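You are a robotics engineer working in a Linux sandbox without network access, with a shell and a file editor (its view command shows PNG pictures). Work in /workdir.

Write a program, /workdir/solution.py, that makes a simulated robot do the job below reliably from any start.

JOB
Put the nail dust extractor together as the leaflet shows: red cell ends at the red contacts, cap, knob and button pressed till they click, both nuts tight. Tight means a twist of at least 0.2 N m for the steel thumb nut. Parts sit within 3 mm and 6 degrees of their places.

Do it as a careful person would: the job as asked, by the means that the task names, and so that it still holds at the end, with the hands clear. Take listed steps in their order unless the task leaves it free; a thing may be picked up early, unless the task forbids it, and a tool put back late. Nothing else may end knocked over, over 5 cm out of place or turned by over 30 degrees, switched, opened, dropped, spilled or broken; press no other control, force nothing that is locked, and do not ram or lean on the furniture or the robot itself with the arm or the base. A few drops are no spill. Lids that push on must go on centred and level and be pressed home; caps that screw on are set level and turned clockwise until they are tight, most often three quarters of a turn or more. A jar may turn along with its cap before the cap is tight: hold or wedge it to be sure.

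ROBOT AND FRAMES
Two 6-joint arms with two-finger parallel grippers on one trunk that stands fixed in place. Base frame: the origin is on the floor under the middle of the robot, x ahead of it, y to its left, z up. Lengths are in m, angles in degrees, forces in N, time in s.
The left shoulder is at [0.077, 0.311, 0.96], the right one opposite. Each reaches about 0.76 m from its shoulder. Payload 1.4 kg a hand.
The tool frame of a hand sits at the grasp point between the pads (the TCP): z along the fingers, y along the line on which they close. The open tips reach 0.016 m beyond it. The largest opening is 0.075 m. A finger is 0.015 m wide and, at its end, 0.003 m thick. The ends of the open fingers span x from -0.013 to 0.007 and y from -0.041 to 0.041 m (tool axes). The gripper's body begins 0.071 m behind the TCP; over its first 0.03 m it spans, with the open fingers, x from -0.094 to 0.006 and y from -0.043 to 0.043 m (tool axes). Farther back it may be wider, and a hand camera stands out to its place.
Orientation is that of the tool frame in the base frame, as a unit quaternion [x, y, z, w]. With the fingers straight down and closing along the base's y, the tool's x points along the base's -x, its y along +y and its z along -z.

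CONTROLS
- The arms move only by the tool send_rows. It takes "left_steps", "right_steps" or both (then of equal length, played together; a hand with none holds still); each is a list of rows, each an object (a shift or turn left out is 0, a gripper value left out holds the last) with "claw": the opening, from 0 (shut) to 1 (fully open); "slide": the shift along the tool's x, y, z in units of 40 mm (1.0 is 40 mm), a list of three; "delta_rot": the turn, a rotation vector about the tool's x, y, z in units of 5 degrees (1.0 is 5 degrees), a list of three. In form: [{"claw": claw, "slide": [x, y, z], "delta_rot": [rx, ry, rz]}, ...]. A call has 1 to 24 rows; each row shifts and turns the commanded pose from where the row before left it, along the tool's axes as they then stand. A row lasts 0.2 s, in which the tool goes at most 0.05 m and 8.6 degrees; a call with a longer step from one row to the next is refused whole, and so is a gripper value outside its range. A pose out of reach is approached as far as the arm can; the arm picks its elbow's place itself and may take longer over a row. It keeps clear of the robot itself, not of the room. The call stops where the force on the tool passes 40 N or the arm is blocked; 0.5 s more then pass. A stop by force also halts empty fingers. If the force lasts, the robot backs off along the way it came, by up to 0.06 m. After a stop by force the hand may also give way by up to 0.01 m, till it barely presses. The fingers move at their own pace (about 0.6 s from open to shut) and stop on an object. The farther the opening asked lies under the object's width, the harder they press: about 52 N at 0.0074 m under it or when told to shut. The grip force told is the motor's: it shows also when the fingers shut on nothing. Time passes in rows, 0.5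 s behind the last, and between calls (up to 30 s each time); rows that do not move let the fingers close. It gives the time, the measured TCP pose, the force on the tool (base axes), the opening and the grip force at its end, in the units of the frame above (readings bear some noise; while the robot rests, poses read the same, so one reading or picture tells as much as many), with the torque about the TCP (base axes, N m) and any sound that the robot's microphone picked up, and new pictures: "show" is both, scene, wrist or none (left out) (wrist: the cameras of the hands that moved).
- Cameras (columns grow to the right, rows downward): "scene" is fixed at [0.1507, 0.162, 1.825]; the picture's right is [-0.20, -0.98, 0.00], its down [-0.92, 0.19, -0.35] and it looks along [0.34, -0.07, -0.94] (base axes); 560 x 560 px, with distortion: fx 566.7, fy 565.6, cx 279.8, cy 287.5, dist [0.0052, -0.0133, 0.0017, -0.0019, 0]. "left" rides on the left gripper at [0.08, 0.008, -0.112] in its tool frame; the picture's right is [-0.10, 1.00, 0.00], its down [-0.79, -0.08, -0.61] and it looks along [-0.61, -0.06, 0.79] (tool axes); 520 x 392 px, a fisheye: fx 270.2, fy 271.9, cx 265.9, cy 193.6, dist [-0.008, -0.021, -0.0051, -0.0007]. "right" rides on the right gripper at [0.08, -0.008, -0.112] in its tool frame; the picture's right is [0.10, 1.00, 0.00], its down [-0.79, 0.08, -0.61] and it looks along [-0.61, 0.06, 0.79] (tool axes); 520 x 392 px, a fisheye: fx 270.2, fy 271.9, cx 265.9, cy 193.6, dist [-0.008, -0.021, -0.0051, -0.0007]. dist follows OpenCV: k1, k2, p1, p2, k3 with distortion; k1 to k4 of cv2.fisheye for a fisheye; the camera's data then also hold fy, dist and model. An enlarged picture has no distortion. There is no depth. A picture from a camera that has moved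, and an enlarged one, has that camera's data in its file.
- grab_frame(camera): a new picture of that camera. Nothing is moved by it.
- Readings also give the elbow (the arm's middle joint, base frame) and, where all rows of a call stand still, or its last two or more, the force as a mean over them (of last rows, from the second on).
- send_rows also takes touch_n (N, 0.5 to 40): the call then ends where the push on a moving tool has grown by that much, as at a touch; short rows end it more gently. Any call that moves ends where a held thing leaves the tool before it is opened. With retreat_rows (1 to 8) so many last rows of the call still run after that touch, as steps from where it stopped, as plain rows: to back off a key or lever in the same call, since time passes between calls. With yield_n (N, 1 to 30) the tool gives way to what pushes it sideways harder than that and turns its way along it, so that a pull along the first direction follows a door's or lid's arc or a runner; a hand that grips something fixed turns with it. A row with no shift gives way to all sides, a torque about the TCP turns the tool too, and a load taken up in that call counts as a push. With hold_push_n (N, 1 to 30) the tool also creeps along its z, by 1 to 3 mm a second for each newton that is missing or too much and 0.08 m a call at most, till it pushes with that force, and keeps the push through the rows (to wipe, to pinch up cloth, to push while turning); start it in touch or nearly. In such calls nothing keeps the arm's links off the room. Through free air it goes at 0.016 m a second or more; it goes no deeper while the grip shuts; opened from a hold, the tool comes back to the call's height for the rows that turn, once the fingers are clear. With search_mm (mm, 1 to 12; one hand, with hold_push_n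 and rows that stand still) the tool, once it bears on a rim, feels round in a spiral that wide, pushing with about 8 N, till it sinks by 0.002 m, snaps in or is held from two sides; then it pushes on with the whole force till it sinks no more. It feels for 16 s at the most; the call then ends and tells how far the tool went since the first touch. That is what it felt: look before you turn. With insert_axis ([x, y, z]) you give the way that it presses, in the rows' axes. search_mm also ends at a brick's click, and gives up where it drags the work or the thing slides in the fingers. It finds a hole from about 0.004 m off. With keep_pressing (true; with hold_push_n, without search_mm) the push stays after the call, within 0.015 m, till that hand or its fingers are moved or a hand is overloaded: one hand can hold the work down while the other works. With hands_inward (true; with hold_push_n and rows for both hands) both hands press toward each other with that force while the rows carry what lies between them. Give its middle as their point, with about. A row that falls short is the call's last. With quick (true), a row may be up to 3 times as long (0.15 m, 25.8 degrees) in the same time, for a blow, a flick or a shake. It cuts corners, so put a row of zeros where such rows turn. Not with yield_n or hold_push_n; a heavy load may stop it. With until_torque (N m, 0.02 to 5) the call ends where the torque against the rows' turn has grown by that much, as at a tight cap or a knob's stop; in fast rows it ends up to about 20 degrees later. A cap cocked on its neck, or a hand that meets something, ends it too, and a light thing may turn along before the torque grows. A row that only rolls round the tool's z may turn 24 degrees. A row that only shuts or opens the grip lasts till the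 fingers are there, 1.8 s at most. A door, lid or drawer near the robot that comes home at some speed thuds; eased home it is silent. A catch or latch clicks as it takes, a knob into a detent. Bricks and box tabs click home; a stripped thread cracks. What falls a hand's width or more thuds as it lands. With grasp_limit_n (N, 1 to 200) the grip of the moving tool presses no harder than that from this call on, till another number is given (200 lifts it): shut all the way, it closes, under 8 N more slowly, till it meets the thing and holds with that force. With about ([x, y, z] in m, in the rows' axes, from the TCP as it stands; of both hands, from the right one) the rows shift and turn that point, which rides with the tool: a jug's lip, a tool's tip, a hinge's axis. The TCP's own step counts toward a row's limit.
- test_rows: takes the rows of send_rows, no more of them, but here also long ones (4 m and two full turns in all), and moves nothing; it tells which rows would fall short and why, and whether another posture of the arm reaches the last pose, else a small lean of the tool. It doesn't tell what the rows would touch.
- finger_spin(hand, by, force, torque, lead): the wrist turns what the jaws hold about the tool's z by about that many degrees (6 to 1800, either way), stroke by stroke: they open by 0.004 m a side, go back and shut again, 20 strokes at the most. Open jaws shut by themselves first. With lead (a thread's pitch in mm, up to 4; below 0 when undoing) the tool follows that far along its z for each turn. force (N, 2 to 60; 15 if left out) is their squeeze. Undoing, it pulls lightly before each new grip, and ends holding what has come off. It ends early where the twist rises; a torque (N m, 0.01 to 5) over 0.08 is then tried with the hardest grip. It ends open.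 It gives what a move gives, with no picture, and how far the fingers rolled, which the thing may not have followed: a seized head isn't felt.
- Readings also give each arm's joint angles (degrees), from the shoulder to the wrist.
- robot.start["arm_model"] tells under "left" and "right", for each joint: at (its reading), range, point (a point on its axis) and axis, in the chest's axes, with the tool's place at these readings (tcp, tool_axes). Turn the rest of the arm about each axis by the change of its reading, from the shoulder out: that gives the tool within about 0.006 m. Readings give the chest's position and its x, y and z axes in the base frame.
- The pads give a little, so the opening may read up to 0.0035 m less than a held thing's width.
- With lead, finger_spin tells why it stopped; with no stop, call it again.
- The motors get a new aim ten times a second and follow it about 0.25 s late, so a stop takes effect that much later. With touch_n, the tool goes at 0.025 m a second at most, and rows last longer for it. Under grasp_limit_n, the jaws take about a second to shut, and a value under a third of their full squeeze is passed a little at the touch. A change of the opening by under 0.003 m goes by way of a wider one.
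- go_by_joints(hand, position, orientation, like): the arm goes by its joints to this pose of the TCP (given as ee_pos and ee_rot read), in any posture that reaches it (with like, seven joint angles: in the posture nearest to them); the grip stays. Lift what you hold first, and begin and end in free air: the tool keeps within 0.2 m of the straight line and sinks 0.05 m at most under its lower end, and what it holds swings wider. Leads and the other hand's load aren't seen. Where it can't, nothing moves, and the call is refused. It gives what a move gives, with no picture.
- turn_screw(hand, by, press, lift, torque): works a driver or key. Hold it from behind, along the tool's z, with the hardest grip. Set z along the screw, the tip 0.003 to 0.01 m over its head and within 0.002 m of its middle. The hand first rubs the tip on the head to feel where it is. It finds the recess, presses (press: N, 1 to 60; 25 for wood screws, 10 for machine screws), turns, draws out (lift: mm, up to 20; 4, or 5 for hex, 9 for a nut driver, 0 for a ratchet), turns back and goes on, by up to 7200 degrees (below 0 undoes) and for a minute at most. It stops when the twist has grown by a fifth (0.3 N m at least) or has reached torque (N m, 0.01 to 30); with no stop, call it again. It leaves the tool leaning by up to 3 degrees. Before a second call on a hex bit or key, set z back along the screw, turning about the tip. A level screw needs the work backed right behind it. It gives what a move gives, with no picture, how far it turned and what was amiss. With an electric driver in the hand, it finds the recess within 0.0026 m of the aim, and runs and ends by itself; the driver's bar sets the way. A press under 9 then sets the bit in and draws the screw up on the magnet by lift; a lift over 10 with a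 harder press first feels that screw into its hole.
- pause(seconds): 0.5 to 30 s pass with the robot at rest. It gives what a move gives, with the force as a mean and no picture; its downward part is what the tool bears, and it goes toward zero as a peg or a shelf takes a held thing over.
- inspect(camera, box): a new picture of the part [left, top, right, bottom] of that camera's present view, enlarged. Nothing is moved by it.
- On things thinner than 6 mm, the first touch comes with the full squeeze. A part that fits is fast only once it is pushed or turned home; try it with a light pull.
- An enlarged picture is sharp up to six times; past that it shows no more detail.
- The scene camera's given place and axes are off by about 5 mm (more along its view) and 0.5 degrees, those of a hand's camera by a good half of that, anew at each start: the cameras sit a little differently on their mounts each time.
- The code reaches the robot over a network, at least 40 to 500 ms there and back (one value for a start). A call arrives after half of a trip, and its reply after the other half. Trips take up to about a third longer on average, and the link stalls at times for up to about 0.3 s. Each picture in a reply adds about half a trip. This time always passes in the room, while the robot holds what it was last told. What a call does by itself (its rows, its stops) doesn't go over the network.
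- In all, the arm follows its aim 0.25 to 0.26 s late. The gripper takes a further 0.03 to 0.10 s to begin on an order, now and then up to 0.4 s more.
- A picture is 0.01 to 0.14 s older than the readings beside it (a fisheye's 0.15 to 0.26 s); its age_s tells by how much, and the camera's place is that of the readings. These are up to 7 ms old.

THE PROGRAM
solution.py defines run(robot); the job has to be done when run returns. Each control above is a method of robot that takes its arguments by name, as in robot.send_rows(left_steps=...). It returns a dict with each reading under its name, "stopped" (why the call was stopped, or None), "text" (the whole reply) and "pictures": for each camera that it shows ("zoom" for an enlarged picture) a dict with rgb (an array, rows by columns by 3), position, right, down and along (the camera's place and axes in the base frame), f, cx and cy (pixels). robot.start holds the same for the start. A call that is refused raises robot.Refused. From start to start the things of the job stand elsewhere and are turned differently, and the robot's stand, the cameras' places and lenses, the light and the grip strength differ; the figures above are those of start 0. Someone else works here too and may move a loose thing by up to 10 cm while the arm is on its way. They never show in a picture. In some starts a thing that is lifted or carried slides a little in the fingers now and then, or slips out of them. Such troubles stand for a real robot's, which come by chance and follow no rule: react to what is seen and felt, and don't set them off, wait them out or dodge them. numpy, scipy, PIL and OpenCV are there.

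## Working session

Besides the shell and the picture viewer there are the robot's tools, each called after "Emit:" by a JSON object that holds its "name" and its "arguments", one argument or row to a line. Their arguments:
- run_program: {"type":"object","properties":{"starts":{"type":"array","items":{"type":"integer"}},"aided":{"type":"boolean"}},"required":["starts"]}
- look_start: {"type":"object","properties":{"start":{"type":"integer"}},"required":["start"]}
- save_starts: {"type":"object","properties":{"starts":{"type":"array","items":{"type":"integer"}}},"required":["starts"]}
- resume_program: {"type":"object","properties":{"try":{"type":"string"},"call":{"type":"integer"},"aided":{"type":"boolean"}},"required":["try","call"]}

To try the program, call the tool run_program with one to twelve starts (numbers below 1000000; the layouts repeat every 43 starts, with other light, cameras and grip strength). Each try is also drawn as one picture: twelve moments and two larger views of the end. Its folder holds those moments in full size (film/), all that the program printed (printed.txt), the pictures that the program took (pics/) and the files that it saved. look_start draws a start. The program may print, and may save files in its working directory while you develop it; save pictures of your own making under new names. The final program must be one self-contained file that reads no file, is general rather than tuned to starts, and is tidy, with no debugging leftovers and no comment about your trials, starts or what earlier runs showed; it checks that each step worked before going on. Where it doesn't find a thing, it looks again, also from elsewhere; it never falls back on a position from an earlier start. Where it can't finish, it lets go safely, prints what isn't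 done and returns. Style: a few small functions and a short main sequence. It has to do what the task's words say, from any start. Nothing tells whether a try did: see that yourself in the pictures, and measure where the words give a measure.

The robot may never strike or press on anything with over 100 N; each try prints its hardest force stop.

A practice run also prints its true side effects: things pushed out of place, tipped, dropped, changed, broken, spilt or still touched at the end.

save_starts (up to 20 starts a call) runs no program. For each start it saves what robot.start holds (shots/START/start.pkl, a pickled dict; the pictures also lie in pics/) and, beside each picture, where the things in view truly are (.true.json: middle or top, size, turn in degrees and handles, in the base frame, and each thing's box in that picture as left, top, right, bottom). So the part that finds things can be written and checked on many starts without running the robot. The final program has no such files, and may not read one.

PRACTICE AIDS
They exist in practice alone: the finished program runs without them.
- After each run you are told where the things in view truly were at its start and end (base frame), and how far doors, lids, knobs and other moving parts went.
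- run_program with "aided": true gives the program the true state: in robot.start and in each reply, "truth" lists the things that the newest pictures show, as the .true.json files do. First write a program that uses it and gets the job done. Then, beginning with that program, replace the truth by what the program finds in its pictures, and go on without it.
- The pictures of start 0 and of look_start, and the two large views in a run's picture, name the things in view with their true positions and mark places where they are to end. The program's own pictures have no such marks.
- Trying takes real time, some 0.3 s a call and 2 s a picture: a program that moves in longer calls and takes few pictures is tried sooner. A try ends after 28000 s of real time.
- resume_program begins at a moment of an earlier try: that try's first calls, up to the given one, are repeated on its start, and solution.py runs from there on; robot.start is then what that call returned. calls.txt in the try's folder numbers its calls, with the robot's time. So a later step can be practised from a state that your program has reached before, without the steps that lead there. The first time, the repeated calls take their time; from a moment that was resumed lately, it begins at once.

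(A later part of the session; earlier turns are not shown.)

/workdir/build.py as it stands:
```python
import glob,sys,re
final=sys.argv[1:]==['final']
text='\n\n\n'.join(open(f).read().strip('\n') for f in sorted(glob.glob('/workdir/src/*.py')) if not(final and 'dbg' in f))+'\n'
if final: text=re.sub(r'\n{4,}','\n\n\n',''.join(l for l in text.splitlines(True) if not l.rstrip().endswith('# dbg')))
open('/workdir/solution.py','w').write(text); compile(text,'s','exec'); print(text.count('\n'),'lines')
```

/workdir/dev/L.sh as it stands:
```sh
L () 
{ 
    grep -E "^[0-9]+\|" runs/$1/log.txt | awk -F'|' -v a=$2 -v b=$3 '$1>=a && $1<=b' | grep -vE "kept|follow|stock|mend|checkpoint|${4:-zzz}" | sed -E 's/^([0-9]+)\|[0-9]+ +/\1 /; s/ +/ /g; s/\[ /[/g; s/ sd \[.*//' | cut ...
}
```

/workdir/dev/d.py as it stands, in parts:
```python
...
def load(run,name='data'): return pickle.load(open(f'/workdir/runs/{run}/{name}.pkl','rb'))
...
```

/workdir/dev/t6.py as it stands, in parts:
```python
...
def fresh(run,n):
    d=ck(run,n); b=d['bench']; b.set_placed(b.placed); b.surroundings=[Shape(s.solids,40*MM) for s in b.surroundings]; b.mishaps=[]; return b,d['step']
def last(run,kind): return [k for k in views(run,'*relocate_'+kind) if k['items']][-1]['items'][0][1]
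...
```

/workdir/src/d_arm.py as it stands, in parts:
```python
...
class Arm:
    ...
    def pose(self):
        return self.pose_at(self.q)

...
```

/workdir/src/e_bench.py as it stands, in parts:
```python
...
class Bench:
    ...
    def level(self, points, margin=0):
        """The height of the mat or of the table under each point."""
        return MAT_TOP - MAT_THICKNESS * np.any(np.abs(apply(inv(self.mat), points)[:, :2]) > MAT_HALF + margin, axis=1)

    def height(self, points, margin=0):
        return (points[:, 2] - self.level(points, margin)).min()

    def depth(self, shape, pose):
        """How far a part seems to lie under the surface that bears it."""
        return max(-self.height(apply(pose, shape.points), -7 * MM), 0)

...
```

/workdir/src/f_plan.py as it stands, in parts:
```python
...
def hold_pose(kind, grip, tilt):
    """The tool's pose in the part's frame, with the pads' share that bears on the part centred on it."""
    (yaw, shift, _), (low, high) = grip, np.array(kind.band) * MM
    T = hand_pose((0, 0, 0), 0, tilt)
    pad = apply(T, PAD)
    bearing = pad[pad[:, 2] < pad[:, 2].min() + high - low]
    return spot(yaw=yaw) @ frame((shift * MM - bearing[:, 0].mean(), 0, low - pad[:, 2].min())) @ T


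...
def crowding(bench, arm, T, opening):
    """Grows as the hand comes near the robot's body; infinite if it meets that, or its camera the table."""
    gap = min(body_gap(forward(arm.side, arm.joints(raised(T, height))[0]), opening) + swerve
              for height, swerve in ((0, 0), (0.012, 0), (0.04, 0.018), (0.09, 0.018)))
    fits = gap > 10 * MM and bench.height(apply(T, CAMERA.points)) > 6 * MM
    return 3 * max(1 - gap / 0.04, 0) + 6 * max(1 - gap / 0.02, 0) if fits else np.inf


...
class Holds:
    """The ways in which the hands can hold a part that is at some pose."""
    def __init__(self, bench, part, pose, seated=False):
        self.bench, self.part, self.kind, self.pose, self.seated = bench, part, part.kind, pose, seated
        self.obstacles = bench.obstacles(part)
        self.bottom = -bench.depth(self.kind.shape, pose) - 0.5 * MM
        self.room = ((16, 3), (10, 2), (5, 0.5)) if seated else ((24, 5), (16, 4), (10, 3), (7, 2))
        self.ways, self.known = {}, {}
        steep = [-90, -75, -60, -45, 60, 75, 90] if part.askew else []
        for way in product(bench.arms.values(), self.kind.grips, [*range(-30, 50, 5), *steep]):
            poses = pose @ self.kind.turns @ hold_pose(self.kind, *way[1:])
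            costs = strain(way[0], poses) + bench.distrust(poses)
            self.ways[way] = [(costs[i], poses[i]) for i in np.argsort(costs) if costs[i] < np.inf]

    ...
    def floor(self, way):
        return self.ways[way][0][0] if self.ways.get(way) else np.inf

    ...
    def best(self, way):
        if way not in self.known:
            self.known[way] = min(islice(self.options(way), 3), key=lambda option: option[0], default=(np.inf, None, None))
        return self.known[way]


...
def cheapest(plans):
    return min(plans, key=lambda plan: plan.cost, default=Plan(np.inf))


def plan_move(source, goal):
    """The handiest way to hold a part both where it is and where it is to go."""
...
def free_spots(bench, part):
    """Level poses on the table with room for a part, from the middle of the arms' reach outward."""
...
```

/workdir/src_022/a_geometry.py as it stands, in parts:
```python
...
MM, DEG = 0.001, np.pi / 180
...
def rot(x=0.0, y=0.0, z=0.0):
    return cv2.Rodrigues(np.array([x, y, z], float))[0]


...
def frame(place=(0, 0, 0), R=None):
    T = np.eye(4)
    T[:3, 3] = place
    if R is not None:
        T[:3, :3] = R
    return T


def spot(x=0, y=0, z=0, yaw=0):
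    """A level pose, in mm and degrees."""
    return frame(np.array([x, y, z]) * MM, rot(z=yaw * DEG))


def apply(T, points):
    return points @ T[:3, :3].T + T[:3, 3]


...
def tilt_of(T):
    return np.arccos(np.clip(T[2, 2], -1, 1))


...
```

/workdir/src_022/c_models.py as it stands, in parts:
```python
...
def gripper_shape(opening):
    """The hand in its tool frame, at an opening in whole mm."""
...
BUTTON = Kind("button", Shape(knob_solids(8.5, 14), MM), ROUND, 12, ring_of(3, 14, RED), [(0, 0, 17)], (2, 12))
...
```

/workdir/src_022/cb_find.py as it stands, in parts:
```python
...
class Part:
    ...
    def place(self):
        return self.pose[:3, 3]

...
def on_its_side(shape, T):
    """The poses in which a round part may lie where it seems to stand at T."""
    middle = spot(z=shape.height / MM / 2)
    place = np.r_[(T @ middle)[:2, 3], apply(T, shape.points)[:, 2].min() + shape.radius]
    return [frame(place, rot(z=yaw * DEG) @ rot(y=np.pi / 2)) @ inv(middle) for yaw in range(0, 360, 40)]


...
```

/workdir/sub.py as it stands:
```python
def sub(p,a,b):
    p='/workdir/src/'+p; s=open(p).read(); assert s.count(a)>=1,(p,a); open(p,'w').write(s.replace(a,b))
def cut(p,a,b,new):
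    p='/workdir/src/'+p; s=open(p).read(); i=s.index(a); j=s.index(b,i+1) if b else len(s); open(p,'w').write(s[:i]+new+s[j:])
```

```bash
cd /workdir; cat src/c_models.py src/cb_find.py; cat dev/t5.py; cat dev/mock.py
```

```text
# ---------------------------------------------------------------- the things of the job

MAT_TOP, MAT_THICKNESS = 0.746, 6 * MM
STUDS = [(45, 74.1), (45, -74.1)]


def stud_solids(stud, low):
    return [drum(2.85, low, 102.7, stud, n=16), drum(2.85, 102.7, 104.2, stud, 1.9, 16)]


def housing_solids():
    """The origin is under its middle; x points to the fan box, y to the side marked ON."""
    solids = [box(45, 84, 0, 24.5, (-70, 0)), box(69.7, 83.7, 0, 5.9, (45, 0)), box(24, 43.9, 24.5, 30, (-78.1, 0)),
              *rim(70.05, 84.05, 66.35, 80.35, 0, 57.8, (44.95, 0)), *rim(23.45, 23.45, 20, 20, 5.9, 12.4, (45, 0))]
    for s in (1, -1):
        stud = (45, 74.1 * s)
        solids += [drum(7.1, 5.9, 57.8, stud, n=16), *stud_solids(stud, 57.8), drum(2.65, 24.5, 35, (-78.1, 69.2 * s), n=16)]
        solids += [box(6, 2.6, 30, 40.8, (x, 28.4 * s)) for x in (-89.6, -66.6)]
        solids += [box(half, 3.5, 30, 37.7, (x, 16.5 * s)) for x, half in ((-99, 1.7), (-78.1, 3.85), (-57.2, 1.7))]
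        solids += [box(2, 2, 14.2, 44.2, (x + 10 * k, 82.2 * s)) for x in (-8, 68) for k in range(4)]
    return solids


def fan_solids():
    blade = np.array([[[x, c - w, z - d], [x, c + w, z + d], [x, c + w, z + d - t], [x, c - w, z - d - t]]
                      for x, w, z, d, t, c in ((10, 5.6, 6.7, 4.4, 0.6, 0.9), (49.3, 13.8, 6.3, 3.75, 0.4, 0))]) * MM
    return [drum(13.05, 0, 18), hole(2.85, 18)] + [blade @ rot(z=k * 2 * np.pi / 7).T for k in range(7)]


def cell_solids():
    """It lies along x, red end forward."""
    return [s[..., [2, 0, 1]] + [0, 0, 7 * MM] for s in (drum(7, -24.5, 11.3), drum(7, 11.3, 23.6))]


def knob_solids(r, height):
    return [drum(r, 0, height - 2.1), drum(r, height - 2.1, height, top=r - 2.1), hole(2.8, -0.02)]


def rest_solids():
    a = np.arange(16) // 4 * np.pi / 2 + np.arange(16) % 4 * np.pi / 6
    corners = np.repeat([[22, 42], [-22, 42], [-22, -42], [22, -42]], 4, axis=0)
    rings = [np.c_[corners + r * np.c_[np.cos(a), np.sin(a)], [z] * 16] * MM
             for r, z in ((5.9, 29.7), (5.9, 36), (5.1, 39), (3, 41.2), (0.6, 42))]
    return [box(28, 48, 0, 29.7)] + [np.array(pair) for pair in zip(rings, rings[1:])]


def frame_solids():
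    return [*rim(70, 84, 61.4, 63.5, 0.7, 11.9), box(61, 6.3, 0.7, 18.8), *(hole(3.7, 11.9, (0, y)) for y in (74, -74)),
            *(box(3, 63.5, 0.7, 2.7, (17.8 * k, 0)) for k in range(-3, 4))]


def grille_solids():
    return [*rim(70, 84, 62.4, 63.6, 0, 12.5), box(69, 83, 0, 12.3), box(2.8, 17.4, 12.3, 25),
            *(hole(3.7, 12.5, (0, y)) for y in (74, -74))]


@lru_cache(64)
def gripper_shape(opening):
    """The hand in its tool frame, at an opening in whole mm."""
    solids = [box(50, 43, -110, -64, (-44, 0)), drum(32, -250, -110, (-44, 0), n=8)]
    for s in (1, -1):
        rings = [np.array([[x, y, z], [6, y, z], [6, y + t, z], [x, y + t, z]]) * [1, s, 1] * MM for y in [opening / 2]
                 for x, t, z in ((-8, 3, 16), (-26, 8.4, -11.5), (-58, 21, -45), (-94, 21, -64))]
        solids += [np.array(pair) for pair in zip(rings, rings[1:])]
    sh = Shape(solids, 5 * MM); sh.tag = ('gripper', opening); return sh  # dbg
    return Shape(solids, 5 * MM)


HOUSING = Shape(housing_solids())
CAMERA = Shape([box(14, 22, -128, -98, (82, 0)), box(40, 14, -126, -104, (40, 0))], 10 * MM)
FINGER = np.array([[-30.7, 0, -20], [-8.7, 0, 13], [6, 0, 16], [6, 2.9, 16], [6, 8.3, -11.5], [6, 13.4, -25]])
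OPEN_FINGERS = Wire([(FINGER + [0, 37.5, 0]) * [1, s, 1] * MM for s in (1, -1)])
HOUSING.tag, OPEN_FINGERS.tag = 'housing', 'fingers'  # dbg
MAT_HALF = np.array([148.5, 385]) * MM
MAT = Shape([box(*MAT_HALF / MM, -6, 0)], 6 * MM)
LEAFLET = np.array([[[x, 245, z], [420, 245, z], [420, -245, z], [x, -245, z]] for x, z in ((185, 0), (365, 280))]) * MM
WALL = box(400, 20, 0, 400, (0, -660))  # both from the mat's middle
DECK = Shape([box(150, 440, 775, 858, (16, 0))], 40 * MM)  # of the robot, in the base frame
MAT.tag, DECK.tag = 'mat', 'deck'  # dbg


@dataclass(eq=False)
class Kind:
    """A sort of part. Its origin is under its middle; lengths are in mm."""
    name: str
    shape: Shape
    symmetry: int = 1  # in how many ways it may be turned
    face: float = 0  # the height of its plainest outline
    paint: list = ()  # points on its top, each with its colour
    grips: list = ()  # the hand's yaw, its shift ahead, and the width between the fingers
    band: tuple = ()  # between which heights the fingers hold it
    weight: float = 0  # in N
    slides: tuple = (0,)  # shifts along its length at which it looks much the same
    border: list = ()  # points on a bright border, each with a darker one beside it

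    @cached_property
    def turns(self):
        return np.array([spot(yaw=360 * k / self.symmetry) for k in range(self.symmetry)])

    @cached_property
    def plan(self):
        """Its plainest outline from straight above, as points and the ways that the edges run."""
        eye, shape = np.array([0, 0, 5.0]), self.shape
        i = shape.outline(eye)
        i = i[~shape.hides(eye, shape.points[i]) & (np.abs(shape.points[i, 2] / MM - self.face) < 7.1)]
        i = i[norm(shape.ways[i, :2], axis=1) > 0.5]
        return shape.points[i] * [1, 1, 0], unit(shape.ways[i] * [1, 1, 0])


def ring_of(r, z, colour):
    return [((r * np.cos(a), r * np.sin(a), z), colour) for a in np.arange(6) * np.pi / 3]


def ends_of(z, colour):
    return [((x, y, z), colour) for x in (-50, 25, 50) for y in (-74, 74)]


# A colour is the logarithm of its share of white in each channel, and how much its brightness varies.
BLACK, DARK, GREY = (-1.35, -1.35, -1.35, 0.25), (-0.85, -0.83, -0.8, 0.45), (-0.55, -0.51, -0.45, 0.22)
WHITE, STEEL, PLEATS = (0, 0, 0.03, 0.3), (-0.5, -0.49, -0.49, 1.0), (-0.6, -0.57, -0.54, 0.35)
RED, BLUE, YELLOW = (-0.05, -1.2, -1.25, 0.3), (-1.15, -0.6, -0.03, 0.3), (0.13, 0, -1.35, 0.3)
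PINK, COPPER = (0.05, -0.28, -0.11, 0.25), (0, -0.24, -0.33, 0.3)
ROUND = 24

MOTOR = Kind("motor", Shape([box(19, 19, 0, 16.8), drum(12, 16.8, 18.7), drum(2.45, 18.7, 44.1, n=16)]), 4, 16.8,
             ring_of(8, 18.7, DARK) + ring_of(16, 16.8, WHITE), [(0, 0, 38)], (8, 16.8), 1.0)
FAN = Kind("fan", Shape(fan_solids()), 7, 7, ring_of(8, 18, DARK), [(yaw, 0, 26) for yaw in (0, 17, 34)], (11.3, 18))
CAP = Kind("cap", Shape(knob_solids(8, 12), MM), ROUND, 10, ring_of(3, 12, YELLOW), [(0, 0, 16)], (1.5, 10))
CELL = Kind("cell", Shape(cell_solids(), MM), 1, 7, [((x, 0, 13), BLUE if x < 0 else RED) for x in (-18, -15, -12, 16, 18, 20)],
            [(0, 0, 14), (180, 0, 14), *product((90, -90), (0, 5, -5), [49])], (2, 10), 0.3)
KNOB = Kind("knob", Shape(knob_solids(11.8, 17), MM), ROUND, 15, ring_of(6, 17, GREY) + ring_of(1, 17, GREY),
            [(0, 0, 23.6)], (3, 15))
BUTTON = Kind("button", Shape(knob_solids(8.5, 14), MM), ROUND, 12, ring_of(3, 14, RED), [(0, 0, 17)], (2, 12))
REST = Kind("wrist rest", Shape(rest_solids()), 2, 36, ring_of(18, 42, PINK), [(90, shift, 56) for shift in (0, -20, 20)],
            (17, 36), 0.5)
FRAME = Kind("frame", Shape(frame_solids()), 2, 11.9, ends_of(11.9, GREY), [(0, shift, 13) for shift in (0, -20)], (6, 19),
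             1.3, (0, 17.8, -17.8))
FILTER = Kind("filter", Shape([*rim(59.1, 27, 56.7, 24.8, 0, 15.3), box(58, 26, 0, 11)]), 2, 15.4, ring_of(18, 12, PLEATS),
              [(0, shift, 54) for shift in (-20, 20, -35, -47)], (8.5, 15.4), 0.4, (0, 4, -4, 8, -8, 12, -12, 22, -22, 33, -33),
              [((57.9 * s, y, 15.3), (55 * s, y, 14)) for s in (1, -1) for y in range(-18, 19, 9)]
              + [((x, 25.9 * s, 15.3), (x, 23 * s, 14)) for s in (1, -1) for x in (-54, -50, 50, 54)])
GRILLE = Kind("grille", Shape(grille_solids()), 2, 12.5, ends_of(12.5, COPPER), [(90, 0, 5.6), (0, 0, 34.8)], (14, 25),
              1.2, (0, 10.8, -10.8, 21.6, -21.6))
WASHER = Kind("washer", Shape([drum(9.38, 0, 8), hole(3.4, 8)], MM), ROUND, 8, ring_of(6.5, 8, BLACK), [(0, 0, 19)], (0.7, 8))
NUT = Kind("nut", Shape([drum(7, 0, 4), drum(12.62, 4, 13), hole(3.3, 13)], MM), ROUND, 13, ring_of(8, 13, STEEL),
           [(0, 0, 25.5)], (2.5, 13), 0.4)
KINDS = [FRAME, GRILLE, FILTER, REST, FAN, MOTOR, CELL, CAP, BUTTON, WASHER, KNOB, NUT]
for k in KINDS: k.shape.tag = k.name  # dbg


@dataclass(eq=False)
class Step:
    """A part's place in the housing."""
    kind: Kind
    seat: np.ndarray
    entry: float  # how many mm above its seat it meets what guides it
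    clicks: bool = False
    drop: float = 0  # how many mm above its seat the fingers have to leave it
    guide: Shape = None  # what guides it, where that has play in the housing


def set_at(shape, T):
    return [apply(T, solid) for solid in shape.solids]


STEPS = [Step(MOTOR, spot(45, 0, 6), 6.5),
         Step(FAN, spot(45, 0, 26), 25.5, guide=Shape(set_at(MOTOR.shape, spot(45, 0, 6)))),
         Step(CAP, spot(45, 0, 44), 7.5, True, guide=Shape([drum(13.05, 38, 44, (45, 0)), drum(2.45, 44, 50.1, (45, 0), n=16)], MM)),
         Step(CELL, spot(-89.6, 0, 31, 90), 8), Step(CELL, spot(-66.6, 0, 31, -90), 8),
         Step(KNOB, spot(-78.1, -69.2, 26.2), 9, True), Step(BUTTON, spot(-78.1, 69.2, 26.2), 9, True),
         Step(REST, spot(-78.1, 0, 25), 5), Step(FRAME, spot(45, 0, 58), 46),
         *(Step(FILTER, spot(45, y, 61.3), 8.7, drop=9.5, guide=Shape(set_at(FRAME.shape, spot(45, 0, 58)))) for y in (35, -35)),
         Step(GRILLE, spot(45, 0, 70), 34),
         *(Step(WASHER, spot(*stud, 82.5), 21.5, guide=Shape(stud_solids(stud, 83), MM)) for stud in STUDS),
         *(Step(NUT, spot(*stud, 90.5), 13, guide=Shape(stud_solids(stud, 91), MM)) for stud in STUDS)]
for i, st in enumerate(STEPS): st.guide and setattr(st.guide, 'tag', ('guide', i))  # dbg
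# ---------------------------------------------------------------- finding parts

LIKELY = 0.42  # the score from which a part counts as found


@dataclass(eq=False)
class Part:
    kind: Kind
    pose: np.ndarray
    score: float = 0.0

    @property
    def place(self):
        return self.pose[:3, 3]

    @property
    def askew(self):
        """Whether a round part leans or lies on its side."""
        return bool(self.kind.symmetry == ROUND and tilt_of(self.pose) > 15 * DEG)

    def overlaps(self, shape, T):
        """Whether its middle lies within the outline of another thing."""
        x, y, _ = apply(inv(T), self.place)
        return cv2.pointPolygonTest(shape.hull, (x / MM, y / MM), True) > -5


def paint_penalty(kind, T, view):
    """Grows with how far the colours in the picture differ from the part's."""
    points, colours = apply(T, np.array([p for p, _ in kind.paint]) * MM), np.array([c for _, c in kind.paint])
    shown = view.covers(points) & ~view.blocked(points)
    tint = colours[:, :3] - colours[:, :3].mean(1, keepdims=True)
    error = view.tones(points) - view.white - colours[:, :3]
    light, paler = error.mean(1, keepdims=True), np.sum(error * unit(tint), 1, keepdims=True)
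    deviations = np.c_[light / colours[:, 3:], paler / (0.06 + 0.25 * norm(tint, axis=1, keepdims=True)),
                       (error - light - paler * unit(tint)) / 0.07]
    return 0.12 * max(np.minimum(norm(deviations, axis=1), 5)[shown].mean() - 1.4, 0) if shown.any() else 0.1


def guesses(kind, view, centre, reach):
    """Rough (score, pose, view) triples for a part of this kind within reach of a place on the table."""
    size, (points, ways), found = kind.shape.radius, kind.plan, []
    chart = Chart(view, frame(centre + [0, 0, kind.face * MM]), reach + size, max(reach / 170, size / 25, 0.7 * MM))
    steps = 1 if kind.symmetry == ROUND else int(2 * np.pi * size / chart.cell / kind.symmetry / 3) + 1
    for yaw in np.arange(steps) * 2 * np.pi / kind.symmetry / steps:
        R = rot(z=yaw)
        for score, shift in chart.matches(apply(chart.plane, points @ R.T), ways @ R.T, 10 // steps + 2):
            found.append((score - paint_penalty(kind, frame(centre + shift, R), view), frame(centre + shift, R), view))
    return found


def levelled(T):
    """A part that seems to lie about level does."""
    return T if tilt_of(T) > 4 * DEG else frame(T[:3, 3], rot(z=yaw_of(T)))


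def nearest_turn(kind, T, like):
    """Of the poses in which a part looks the same as at T, the one most like another."""
    R = inv(T) @ like
    if kind is CELL:
        return T @ spot(z=7) @ frame(R=rot(x=np.arctan2(-R[1, 2], R[2, 2]))) @ spot(z=-7)
    if kind.symmetry == ROUND:
        return T @ frame(R=rot(z=yaw_of(R)))
    return min(T @ kind.turns, key=lambda P: norm(offset(P, like)[3:]))


def border_shown(kind, T, view):
    """How well the picture bears out the part's bright border, from 0 to 1."""
    bright, dark = apply(T, np.reshape(kind.border, (-1, 2, 3)) * MM).transpose(1, 0, 2)
    shown = view.covers(bright) & ~view.blocked(bright) & ~view.blocked(dark)
    return np.clip((view.tones(bright) - view.tones(dark)).mean(1) / 0.2, 0, 1)[shown].mean() if shown.any() else 1


def fit_part(kind, T, view, cov, band, slide):
    """Fits a part whose edges lie within a band of some mm of where they are expected, or that has slid by some."""
    pixels = view.f / norm(T[:3, 3] - view.eye) * MM
    widths = np.maximum(np.array([1, 0.5, 0.22, 0]) * band * pixels, 1.45)
    fits = [fit(kind.shape, T @ spot(x), [view], cov, widths) for x in kind.slides if abs(x) <= slide]
    for seen in fits:
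        seen.pose = nearest_turn(kind, seen.pose, T)
        seen.support *= 0.6 + 0.4 * border_shown(kind, seen.pose, view) if kind.border else 1
    return max(fits, key=lambda f: f.support)


def share_shown(kind, T, view):
    points = apply(T, kind.shape.points[::len(kind.shape.points) // 60 + 1])
    return np.mean(view.covers(points) & ~view.blocked(points))


def on_its_side(shape, T):
    """The poses in which a round part may lie where it seems to stand at T."""
    middle = spot(z=shape.height / MM / 2)
    place = np.r_[(T @ middle)[:2, 3], apply(T, shape.points)[:, 2].min() + shape.radius]
    return [frame(place, rot(z=yaw * DEG) @ rot(y=np.pi / 2)) @ inv(middle) for yaw in range(0, 360, 40)]


def examine(bench, kind, T, view):
    """Fits a part from a rough pose, and scores it by its edges, its colours and how much of it shows."""
    def scored(start):
        seen = fit_part(kind, start, view, spread([5, 5, 2.5], [5, 5, 6]), 3, 40)
        doubt = paint_penalty(kind, seen.pose, view) + 0.6 * max(0.7 - share_shown(kind, seen.pose, view), 0)
        return Part(kind, seen.pose, seen.support - doubt - 0.06 * (kind.symmetry == ROUND and tilt_of(seen.pose) > 55 * DEG))

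    parts = [scored(start) for start in [T, *bench.tipped(kind.shape, T)]]
    if kind.symmetry == ROUND and 0.15 < max(part.score for part in parts) < 0.58:
        parts += [scored(start) for start in on_its_side(kind.shape, T)]
    return max(parts, key=lambda part: part.score)


def best_parts(bench, kind, found, taken, count, tries=4):
    """The likeliest parts among rough guesses, apart from each other and from the (shape, pose) pairs taken."""
    tried, parts, chosen = [], [], []
    for _, T, view in sorted(found, key=lambda guess: -guess[0]):
        fresh = all(other is not view or norm(T[:3, 3] - place) > 0.5 * kind.shape.radius for place, other in tried)
        if len(tried) < tries and fresh and not any(Part(kind, T).overlaps(*thing) for thing in taken):
            tried.append((T[:3, 3], view))
            parts.append(examine(bench, kind, T, view))
    for part in sorted(parts, key=lambda p: -p.score):
        if len(chosen) < count and part.score > LIKELY and not any(part.overlaps(kind.shape, p.pose) for p in chosen):
            chosen.append(part)
    return chosen
from d import *
import solution as S, re
from types import SimpleNamespace as NS
def ck(run,n):
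    S.LOG['robot']=None
    class Uk2(S.Uk):
        def persistent_load(self,p): return None if p[0]=='robot' else super().persistent_load(p)
    return Uk2(open(f'/workdir/runs/{run}/ck/{n}.pkl','rb')).load()
if __name__=='__main__':
    d=ck('021_start0',601); b=d['bench']; step=d['step']
    tr={t['n']:t for t in traces('021_start0')}
    plan=next_move(b,step); arm=plan.arm; arm.q=tr[620]['q']; held=inv(plan.hold)
    print(plan.cost,plan.way[1:], (arm.pose@held)[:3,3]*1e3, b.housing[:3,3]*1e3)
    seat=plan.put@held
    for q in arm.route(raised(seat,.059)@plan.hold,.92):
        T=arm.pose_at(q)@held; P=apply(T,GRILLE.shape.points)
        print((q/DEG).round(),(T[:3,3]*1e3).round(),'tilt %.0f low %.0f gap %.0f'%(tilt_of(T)/DEG,P[:,2].min()*1e3,b.shape.gap(apply(inv(b.housing),P))*1e3),'stud gap %.0f'%(1e3*GRILLE.shape.gap(apply(inv(T)@b.housing,b.shape.points))))
"""mock.py layout [kinds]: runs the job on ideal kinematics with blind vision, to catch Python errors"""
import os,shutil
from q1 import *
import solution as S
s=int(sys.argv[1]); d=f'/tmp/mock_start{s}'; shutil.rmtree(d,ignore_errors=True); os.makedirs(d); os.chdir(d)
PROF={}
class R:
    class Refused(Exception): pass
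    def __init__(me):
        me.start=pickle.load(open(f'/workdir/shots/{s}/start.pkl','rb')); me._n=0; me.t=0; me.width=0; me.tw=0
        me.q={k:read_joints(me.start,k) for k in SIGN}; me.cmd={k:read_pose(me.start,k) for k in SIGN}; me.w={k:75 for k in SIGN}
    def reply(me,stopped=None):
        me._n+=1; me.t+=.8; r=dict(time_s=me.t,stopped=stopped,text='heard: snap'*(me._n%2))
        for k,g in SIGN.items():
            q=me.q[k]/DEG; T=forward(k,me.q[k])
            r.update({k+'_ee_pos':T[:3,3],k+'_ee_rot':Rotation.from_matrix(T[:3,:3]).as_quat(),k+'_joint angles':[-g*q[0],q[1],0,q[2],q[3],90+g*q[4],g*q[5]],k+'_grip_width':me.w[k]*MM,k+'_contact_force':[0,0,0],k+'_moment':[0,0,0],k+'_grasp_force':0})
        return r
    def send_rows(me,left_steps=None,right_steps=None,**o):
        stop=None; f=sys._getframe(); names=[]
        while f: names.append(f.f_code.co_name); f=f.f_back
        names=[n for n in names if n in ('travel','go','mend','sink','push','rest','set_grip','twist','stroke','hover','make_room','withdraw','press_in','close_in','insert')]
        key='<'.join(names[:2]); PROF[key]=PROF.get(key,np.zeros(2))+[1,.9+.2*len(left_steps or right_steps)]
        for k,rows in (('left',left_steps),('right',right_steps)):
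            if rows is not None: assert 1<=len(rows)<=24,len(rows)
            for row in rows or []:
                a,b=np.array(row.get('slide',[0]*3))*.04,np.array(row.get('delta_rot',[0.]*3))*5*DEG; me.t+=.2
                assert norm(a)<=.05 and norm(b)<=8.6*DEG,row
                me.cmd[k]=me.cmd[k]@frame(a,rot(*b)); c=inverse(k,me.cmd[k]); me.q[k]=np.clip(me.q[k],c-lag(c,np.ones(6))*.88,c-lag(c,-np.ones(6))*.88)
                if 'claw' in row: me.w[k]=max(row['claw']*75,me.width if me.cmd[k][2,3]<.885 else 0); me.t+=.6
            if rows and 'until_torque' in o:
                me.tw+=1
                if me.tw%9>6: stop='the torque has grown'; me.cmd[k]=forward(k,me.q[k])
        return me.reply(stop)
    def go_by_joints(me,hand,position,orientation):
        me.cmd[hand]=frame(position,Rotation.from_quat(orientation).as_matrix()); me.q[hand]=inverse(hand,me.cmd[hand]); return me.reply()
    def inspect(me,camera,box):
        me._n+=1; me.t+=.4; assert box[2]>box[0]>=0
        return dict(pictures=dict(zoom=dict(rgb=np.zeros((8,8,3),np.uint8),f=1000,cx=4,cy=4)))
robot=R()
def set_up(b):
    f=fake(s); b.calibration.housing,b.calibration.errors,b.mat,b.loose=f.calibration.housing,f.calibration.errors,f.mat,f.loose
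    b.home=b.housing; b.loose.append(Part(NUT,next(free_spots(b,Part(NUT,np.eye(4))))))
S.set_up=set_up
S.fit=lambda shape,start,*a,**k: Fit(start,.7,spread(.2,.1))
S.refit=lambda shape,start,*a,**k: Fit(start,.7,spread(.2,.1))
S.guesses=lambda *a,**k: []
S.best_parts=lambda *a,**k: []
S.examine=lambda b,kind,T,v: Part(kind,T,.7)
S.keep=lambda *a,**k: None
g=S.pick_up
def grasp(bench,plan): robot.width=plan.width-1.2; return g(bench,plan)
S.pick_up=grasp
if sys.argv[2:]: S.CFG[s]=sys.argv[2:]
else: S.CFG.pop(s,None)
S.run(robot)
print(s,'sim %.0f s'%robot.t,robot._n,'calls, cpu %.0f'%time.process_time()); os.system("grep -E 'TROUBLE|GIVEN|DONE|no checkpoint' log.txt | head; grep -B4 -E '^[A-Za-z_.]*(Error|Exception)' log.txt")

if os.environ.get('PROF'): print(*['%s %d/%ds'%(k,*v) for k,v in sorted(PROF.items(),key=lambda x:-x[1][1])],sep=', ')
```

```bash
cd /workdir; export OPENBLAS_NUM_THREADS=1; python build.py; cd dev; cat > t7.py <<'E'
from t6 import *
b,step=fresh('024_start21',321); p=[p for p in b.loose if p.kind is BUTTON][0]; p.pose=last('024_start21','button')
print(p.place, tilt_of(p.pose)/DEG, p.pose[:3,2], 'mat',b.mat[:3,3], 'level',b.level(p.place[None]), 'depth',b.depth(p.kind.shape,p.pose))
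src=Holds(b,p,p.pose)
print('least',src.least)
for way in sorted(src.ways,key=src.floor):
    c=src.best(way)
    if src.floor(way)<np.inf:
        cost,T=src.ways[way][0]
        print(way[0].side,way[2],'floor %.1f'%src.floor(way),len(src.ways[way]),'best %.1f'%c[0], 'crowd',[round(crowding(b,way[0],T,41),1) for _,T in src.ways[way][:6]], 'h',[round(1e3*b.height(apply(T,gripper_shape(27).points),4*MM),1) for _,T in src.ways[way][:6]])
E
python t7.py
```

```text
2203 lines
[0.21 0.06 0.75] 88.6624159943216 [-0.99  0.14  0.02] mat [ 0.36 -0.03  0.75] level [0.74] depth 0
least inf
left -90 floor 0.2 9 best inf crowd [inf, inf, inf, inf, inf, inf] h [np.float64(1.3), np.float64(-2.5), np.float64(-2.5), np.float64(-5.5), np.float64(-5.5), np.float64(-7.4)]
left -75 floor 0.2 7 best inf crowd [inf, inf, inf, inf, inf, inf] h [np.float64(-3.8), np.float64(-0.4), np.float64(-6.6), np.float64(-3.9), np.float64(-8.2), np.float64(-6.6)]
left -60 floor 0.4 5 best inf crowd [inf, inf, inf, inf, inf] h [np.float64(-4.8), np.float64(-1.4), np.float64(-4.8), np.float64(-7.2), np.float64(-8.6)]
right -90 floor 0.4 6 best inf crowd [inf, inf, inf, inf, inf, inf] h [np.float64(1.3), np.float64(-2.5), np.float64(-2.5), np.float64(-5.5), np.float64(-7.4), np.float64(-8.0)]
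right -75 floor 0.5 5 best inf crowd [inf, inf, inf, inf, inf] h [np.float64(-6.6), np.float64(-8.2), np.float64(-3.9), np.float64(-0.4), np.float64(-3.8)]
right 75 floor 0.7 6 best inf crowd [inf, inf, inf, inf, inf, inf] h [np.float64(-6.8), np.float64(-4.8), np.float64(-1.9), np.float64(1.6), np.float64(-1.8), np.float64(-4.8)]
right 90 floor 0.8 5 best inf crowd [inf, inf, inf, inf, inf] h [np.float64(-0.9), np.float64(2.9), np.float64(-1.0), np.float64(-4.2), np.float64(-6.3)]
right -60 floor 0.9 6 best inf crowd [inf, inf, inf, inf, inf, inf] h [np.float64(-8.6), np.float64(-7.2), np.float64(-4.8), np.float64(-1.4), np.float64(-4.8), np.float64(-7.2)]
right 60 floor 1.0 7 best inf crowd [inf, inf, inf, inf, inf, inf] h [np.float64(-2.7), np.float64(0.7), np.float64(-2.8), np.float64(-5.3), np.float64(-5.3), np.float64(-7.3)]
left 90 floor 1.1 2 best inf crowd [inf, inf] h [np.float64(-4.2), np.float64(-6.3)]
left -45 floor 1.1 6 best inf crowd [inf, inf, inf, inf, inf, inf] h [np.float64(-5.0), np.float64(-1.6), np.float64(-5.0), np.float64(-7.4), np.float64(-8.6), np.float64(-9.0)]
left 75 floor 1.1 4 best inf crowd [inf, inf, inf, inf] h [np.float64(1.6), np.float64(-1.9), np.float64(-4.8), np.float64(-6.8)]
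left 60 floor 1.2 6 best inf crowd [inf, inf, inf, inf, inf, inf] h [np.float64(-2.7), np.float64(0.7), np.float64(-2.8), np.float64(-5.3), np.float64(-7.3), np.float64(-14.9)]
right 45 floor 1.7 7 best inf crowd [inf, inf, inf, inf, inf, inf] h [np.float64(-10.2), np.float64(-18.5), np.float64(-0.4), np.float64(-10.3), np.float64(-18.7), np.float64(-25.4)]
left 45 floor 2.0 7 best inf crowd [inf, inf, inf, inf, inf, inf] h [np.float64(-18.5), np.float64(-10.2), np.float64(-0.4), np.float64(-10.3), np.float64(-18.7), np.float64(-25.4)]
right 40 floor 2.1 7 best inf crowd [inf, inf, inf, inf, inf, inf] h [np.float64(-20.0), np.float64(-27.3), np.float64(-10.5), np.float64(-20.1), np.float64(-27.4), np.float64(-32.5)]
right -45 floor 2.2 6 best inf crowd [inf, inf, inf, inf, inf, inf] h [np.float64(-5.0), np.float64(-1.6), np.float64(-5.0), np.float64(-7.4), np.float64(-8.6), np.float64(-7.3)]
right 35 floor 2.5 8 best inf crowd [inf, inf, inf, inf, inf, inf] h [np.float64(-29.5), np.float64(-35.9), np.float64(-20.4), np.float64(-29.7), np.float64(-36.0), np.float64(-39.6)]
left 40 floor 2.6 7 best inf crowd [inf, inf, inf, inf, inf, inf] h [np.float64(-27.3), np.float64(-20.0), np.float64(-10.5), np.float64(-20.1), np.float64(-27.4), np.float64(-32.5)]
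left -30 floor 3.0 6 best inf crowd [inf, inf, inf, inf, inf, inf] h [np.float64(-3.8), np.float64(-0.4), np.float64(-3.9), np.float64(-6.3), np.float64(-8.1), np.float64(-9.7)]
right 30 floor 3.1 8 best inf crowd [inf, inf, inf, inf, inf, inf] h [np.float64(-38.9), np.float64(-44.4), np.float64(-30.1), np.float64(-39.0), np.float64(-44.5), np.float64(-46.6)]
left 35 floor 3.3 8 best inf crowd [inf, inf, inf, inf, inf, inf] h [np.float64(-35.9), np.float64(-29.5), np.float64(-20.4), np.float64(-29.7), np.float64(-36.0), np.float64(-39.6)]
right 25 floor 3.7 7 best inf crowd [inf, inf, inf, inf, inf, inf] h [np.float64(-48.2), np.float64(-52.9), np.float64(-39.7), np.float64(-48.3), np.float64(-53.0), np.float64(-53.5)]
right -30 floor 4.1 7 best inf crowd [inf, inf, inf, inf, inf, inf] h [np.float64(-3.8), np.float64(-0.4), np.float64(-6.3), np.float64(-3.9), np.float64(-6.3), np.float64(-8.1)]
left -25 floor 4.1 6 best inf crowd [inf, inf, inf, inf, inf, inf] h [np.float64(-3.1), np.float64(0.3), np.float64(-3.2), np.float64(-5.8), np.float64(-7.8), np.float64(-12.4)]
left 30 floor 4.1 8 best inf crowd [inf, inf, inf, inf, inf, inf] h [np.float64(-39.0), np.float64(-44.5), np.float64(-30.1), np.float64(-46.6), np.float64(-44.6), np.float64(-38.9)]
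right 20 floor 4.5 6 best inf crowd [inf, inf, inf, inf, inf, inf] h [np.float64(-56.9), np.float64(-60.9), np.float64(-48.7), np.float64(-57.0), np.float64(-61.0), np.float64(-60.1)]
right -25 floor 4.9 2 best inf crowd [inf, inf] h [np.float64(-3.1), np.float64(0.3)]
left 25 floor 5.0 9 best inf crowd [inf, inf, inf, inf, inf, inf] h [np.float64(-53.5), np.float64(-53.0), np.float64(-49.5), np.float64(-48.3), np.float64(-41.2), np.float64(-39.7)]
right 15 floor 5.5 4 best inf crowd [inf, inf, inf, inf] h [np.float64(-65.2), np.float64(-57.3), np.float64(-65.4), np.float64(-68.6)]
left -20 floor 5.5 6 best inf crowd [inf, inf, inf, inf, inf, inf] h [np.float64(-2.5), np.float64(1.0), np.float64(-2.6), np.float64(-5.4), np.float64(-7.4), np.float64(-15.4)]
right -20 floor 5.9 1 best inf crowd [inf] h [np.float64(-2.5)]
left 20 floor 6.1 9 best inf crowd [inf, inf, inf, inf, inf, inf] h [np.float64(-60.1), np.float64(-54.2), np.float64(-61.0), np.float64(-43.7), np.float64(-57.0), np.float64(-48.7)]
left -15 floor 6.9 8 best inf crowd [inf, inf, inf, inf, inf, inf] h [np.float64(-5.0), np.float64(-1.9), np.float64(1.6), np.float64(-2.0), np.float64(-5.1), np.float64(-9.2)]
right 10 floor 7.1 2 best inf crowd [inf, inf] h [np.float64(-65.4), np.float64(-73.3)]
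left 15 floor 7.4 10 best inf crowd [inf, inf, inf, inf, inf, inf] h [np.float64(-58.7), np.float64(-66.4), np.float64(-46.1), np.float64(-68.6), np.float64(-65.4), np.float64(-57.3)]
```

```bash
cd /workdir; ls runs/024_start21 | head; . dev/L.sh; grep -n "button" runs/024_start21/log.txt | head -30; python - <<'E'
import json
d=json.load(open('/workdir/shots/21/pics/000_scene.true.json')) if __import__('os').path.exists('/workdir/shots/21/pics/000_scene.true.json') else None
print(d if d is None else [x for x in (d if isinstance(d,list) else d.get('things',d)) if 'button' in json.dumps(x)])
E
ls shots/21 shots/21/pics
```

```text
calls.txt
ck
film
film.png
log.txt
pics
printed.txt
solution.py
trace.pkl
views
26:6|2 TRUTH power button (0.195, 0.056, 0.748) 91.00 86 
113:55|41 stock [('frame', [431.0, 183.0, 745.0], np.float64(0.67)), ('grille', [433.0, -247.0, 745.0], np.float64(0.65)), ('filter', [508.0, 328.0, 743.0], np.float64(0.72)), ('filter', [462.0, -412.0, 747.0], np.float64(0.55)), ('wrist rest', [351.0, -456.0, 742.0], np.float64(0.65)), ('fan', [262.0, 386.0, 742.0], np.float64(0.71)), ('motor', [207.0, 145.0, 746.0], np.float64(0.59)), ('cell', [263.0, -214.0, 745.0], np.float64(0.7)), ('cell', [300.0, -250.0, 746.0], np.float64(0.54)), ('cap', [325.0, 138.0, 745.0], np.float64(0.72)), ('button', [201.0, 57.0, 742.0], np.float64(0.62)), ('washer', [201.0, -171.0, 744.0], np.float64(0.72)), ('washer', [343.0, 328.0, 747.0], np.float64(0.72)), ('knob', [280.0, 140.0, 742.0], np.float64(0.7)), ('nut', [306.0, -166.0, 744.0], np.float64(0.78)), ('nut', [191.0, -100.0, 743.0], np.float64(0.74))]
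671:321|60 ===== button
673:321|62 plan button left seat cost 5.58 tilt 15.00 17 41 33 [-46.  31. 125.  29. -14.  43.] [-51.  52.  79.  67.   2.  -9.]
679:325|62   kept views/103_relocate_button
680:325|62 relocated button 0.59 [  5.04  -1.41   7.75 -11.4  -82.32  10.97] z 749.70 tilt 89.03
728:356|95 stock [('frame', [428.0, 186.0, 745.0], np.float64(0.67)), ('grille', [431.0, -247.0, 743.0], np.float64(0.71)), ('filter', [508.0, 330.0, 743.0], np.float64(0.73)), ('filter', [462.0, -410.0, 745.0], np.float64(0.56)), ('wrist rest', [351.0, -450.0, 745.0], np.float64(0.66)), ('button', [201.0, 50.0, 742.0], np.float64(0.54)), ('washer', [201.0, -178.0, 744.0], np.float64(0.75)), ('washer', [341.0, 327.0, 745.0], np.float64(0.72)), ('nut', [306.0, -165.0, 745.0], np.float64(0.78)), ('nut', [191.0, -98.0, 743.0], np.float64(0.78))]
729:356|97 plan button left seat cost 5.33 tilt 10.00 17 41 33 [-51.  35. 116.  39.  -5.  51.] [-48.  47.  85.  60.  -1.   3.]
735:360|97   kept views/118_relocate_button
736:360|97 relocated button 0.53 [  5.48   5.4    9.36 -12.5  -86.76  -5.36] z 751.23 tilt 89.02
772:383|126 stock [('frame', [429.0, 184.0, 745.0], np.float64(0.67)), ('grille', [432.0, -246.0, 745.0], np.float64(0.72)), ('filter', [497.0, 328.0, 745.0], np.float64(0.73)), ('filter', [462.0, -411.0, 747.0], np.float64(0.56)), ('wrist rest', [353.0, -453.0, 743.0], np.float64(0.64)), ('button', [199.0, 58.0, 741.0], np.float64(0.61)), ('washer', [201.0, -169.0, 744.0], np.float64(0.74)), ('washer', [340.0, 328.0, 747.0], np.float64(0.71)), ('nut', [304.0, -164.0, 743.0], np.float64(0.77)), ('nut', [190.0, -99.0, 743.0], np.float64(0.74))]
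773:383|127 plan button left seat cost 5.70 tilt 15.00 17 41 33 [-43.  28. 131.  22. -16.  56.] [-51.  52.  79.  67.   2.  -9.]
779:387|128   kept views/129_relocate_button
780:387|128 relocated button 0.56 [  6.7   -2.32   9.16 -11.23 -82.33  10.65] z 750.53 tilt 89.56
828:418|156 stock [('frame', [428.0, 185.0, 744.0], np.float64(0.66)), ('grille', [431.0, -245.0, 746.0], np.float64(0.71)), ('filter', [507.0, 329.0, 744.0], np.float64(0.73)), ('wrist rest', [351.0, -451.0, 746.0], np.float64(0.66)), ('button', [202.0, 48.0, 743.0], np.float64(0.55)), ('washer', [200.0, -178.0, 744.0], np.float64(0.75)), ('washer', [340.0, 327.0, 745.0], np.float64(0.73)), ('nut', [306.0, -166.0, 745.0], np.float64(0.78)), ('nut', [192.0, -99.0, 743.0], np.float64(0.77))]
829:418|157 plan button left seat cost 5.34 tilt 0.00 17 41 33 [-60.  42. 104.  49.   6.  31.] [-48.  38.  99.  45.  -1.   3.]
835:422|158   kept views/144_relocate_button
836:422|158 relocated button 0.54 [  4.16   7.13   7.76 -13.08 -87.66 -22.12] z 750.93 tilt 88.66
837:422|168 GIVEN UP no button is found within reach
[{'name': 'power button', 'centre': [0.195, 0.056, 0.748], 'size': [0.017, 0.017, 0.014], 'yaw': 91.0, 'tilt': 86, 'foot_top_z': [0.737, 0.76], 'box': [249, 344, 256, 350]}]
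shots/21:
pics
start.pkl

shots/21/pics:
000_left.json
000_left.png
000_left.true.json
000_right.json
000_right.png
000_right.true.json
000_scene.json
000_scene.png
000_scene.true.json
```

```bash
cd /workdir; export OPENBLAS_NUM_THREADS=1; cat > /tmp/e.py <<'E'
from sub import sub, cut
sub('f_plan.py', "steep = [-90, -75, -60, -45, 60, 75, 90] if part.askew else []", "steep = [*range(-120, -30, 15), *range(60, 121, 15)] if part.askew else []")
E
PYTHONPATH=. python /tmp/e.py; python build.py; cd dev; python t7.py | grep -E "least|1[02][05] floor" | cut -c1-220; time python t6.py a
```

```text
2203 lines
least 6.233499652303626
left -105 floor 0.2 7 best 6.2 crowd [np.float64(2.1), np.float64(2.7), inf, np.float64(2.6), inf, inf] h [np.float64(-3.3), np.float64(0.2), np.float64(-6.0), np.float64(-3.3), np.float64(-6.0), np.float64(-7.7)]
left -120 floor 0.2 7 best inf crowd [np.float64(1.8), np.float64(2.1), np.float64(1.8), np.float64(1.5), np.float64(4.3), np.float64(4.0)] h [np.float64(-2.5), np.float64(1.0), np.float64(-2.4), np.float64(-5.7), np.flo
right -105 floor 0.4 6 best 7.3 crowd [np.float64(3.7), np.float64(3.6), np.float64(2.8), inf, inf, inf] h [np.float64(-3.3), np.float64(0.2), np.float64(-3.3), np.float64(-6.0), np.float64(-7.8), np.float64(-12.2)]
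right -120 floor 0.7 7 best inf crowd [np.float64(3.3), np.float64(3.1), np.float64(2.5), np.float64(4.7), inf, inf] h [np.float64(1.0), np.float64(-2.4), np.float64(-2.5), np.float64(-5.1), np.float64(-15.6), np.float64
right 105 floor 0.9 6 best inf crowd [inf, inf, inf, inf, inf, inf] h [np.float64(-1.9), np.float64(1.6), np.float64(-2.0), np.float64(-4.8), np.float64(-6.8), np.float64(-7.6)]
right 120 floor 1.5 1 best inf crowd [inf] h [np.float64(-2.7)]
21 [0.21 0.06 0.75]
   button shove 8.2 left way None pick tilt 10 yaw -30 gap 18 open 0 put tilt 10 [212. 106. 751.] part tilt 89 109s
   button shove 9.7 left way None pick tilt 0 yaw -30 gap 11 open 0 put tilt 0 [203.  50. 751.] part tilt 89 116s
   button shove 8.1 left way None pick tilt 10 yaw -30 gap 18 open 0 put tilt 10 [212. 106. 751.] part tilt 89 104s
   button shove 9.7 left way None pick tilt 0 yaw -30 gap 11 open 0 put tilt 0 [203.  50. 751.] part tilt 89 106s
   button shove 8.1 left way None pick tilt 10 yaw -30 gap 18 open 0 put tilt 10 [212. 106. 751.] part tilt 89 101s
24 [(array([0.37, 0.14, 0.75]), np.float64(30.050276072251805))]
   washer seat 3.4 left way 25 pick tilt 22 yaw -140 gap 83 open 35 put tilt 25 [576.  96. 828.] part tilt 0 0s
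25 [(array([0.35, 0.16, 0.75]), np.float64(30.59743440952192))]
   washer seat 3.3 left way -10 pick tilt 21 yaw 14 gap 35 open 43 put tilt 10 [548.  96. 828.] part tilt 0 0s
29 [(array([ 0.2 , -0.23,  0.75]), np.float64(96.00056219462834))]
   washer rest 9.8 right way 60 pick tilt 36 yaw -46 gap 25 open 43 put tilt 30 [380. -60. 751.] part tilt 30 4s
   washer seat 1.2 left way 5 pick tilt 5 yaw -45 gap 119 open 43 put tilt 5 [509. 159. 828.] part tilt 0 0s
real	9m2.539s
user	9m0.587s
sys	0m0.195s
```

```bash
cd /workdir; export OPENBLAS_NUM_THREADS=1; cat > /tmp/e.py <<'E'
from sub import sub, cut
sub('f_plan.py', """    return spot(yaw=yaw) @ frame((shift * MM - bearing[:, 0].mean(), 0, low - pad[:, 2].min())) @ T
""", """    T = frame((shift * MM - bearing[:, 0].mean(), 0, low - pad[:, 2].min())) @ T
    return spot(yaw=yaw) @ T @ spot(z=-2 * (abs(tilt) > 50))
""")
sub('f_plan.py', """        steep = [*range(-120, -30, 15), *range(60, 121, 15)] if part.askew else []
        for way in product(bench.arms.values(), self.kind.grips, [*range(-30, 50, 5), *steep]):
""", """        tilts = range(-30, 50, 5)
        if Part(self.kind, pose).askew or part.askew:
            tilts = [*range(-120, -30, 15), *tilts, *range(60, 121, 15)]
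            pose = pose @ frame(R=rot(z=np.arctan2(pose[2, 1], pose[2, 0])))
        for way in product(bench.arms.values(), self.kind.grips, tilts):
""".replace("Part(self.kind, pose).askew or ",""))
E
PYTHONPATH=. python /tmp/e.py; python build.py; cd dev; cat > t7.py <<'E'
from t6 import *
b,step=fresh('024_start21',321); p=[p for p in b.loose if p.kind is BUTTON][0]; p.pose=last('024_start21','button')
t0=time.time()
src=Holds(b,p,p.pose)
print('least',src.least,time.time()-t0,[(w[0].side,w[2],round(src.best(w)[0],1)) for w in src.ways if src.best(w)[0]<np.inf])
T=next(free_spots(b,p)); print(T[:3,3])
shape=p.kind.shape
leaning = [Holds(b, p, T @ frame((0, 0, shape.radius / 2), rot(z=yaw * DEG) @ rot(y=30 * DEG))) for yaw in range(0, 360, 45)]
print([round(plan_move(src,g).cost,1) for g in leaning],time.time()-t0)
for pose in on_its_side(shape,T):
    l=Holds(b,p,pose); a=plan_move(src,l); c=cheapest(plan_move(l,g) for g in leaning)
    print(round(a.cost,1),a.way and a.way[2],round(c.cost,1),c.way and c.way[2],'%.1f'%(time.time()-t0))
E
timeout 60 python t7.py
```

```text
2207 lines
least 6.143451540895454 0.2650413513183594 [('left', -105, np.float64(6.1)), ('right', -105, np.float64(7.3))]
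[0.32 0.12 0.75]
[inf, inf, inf, inf, inf, inf, inf, inf] 3.2647571563720703
inf None 5.6 75 3.3
inf None 6.2 75 3.4
inf None 6.4 75 3.6
inf None inf None 3.7
inf None 11.1 75 3.9
inf None 10.3 75 4.2
inf None 6.0 75 4.4
inf None inf None 4.6
inf None inf None 4.8
```

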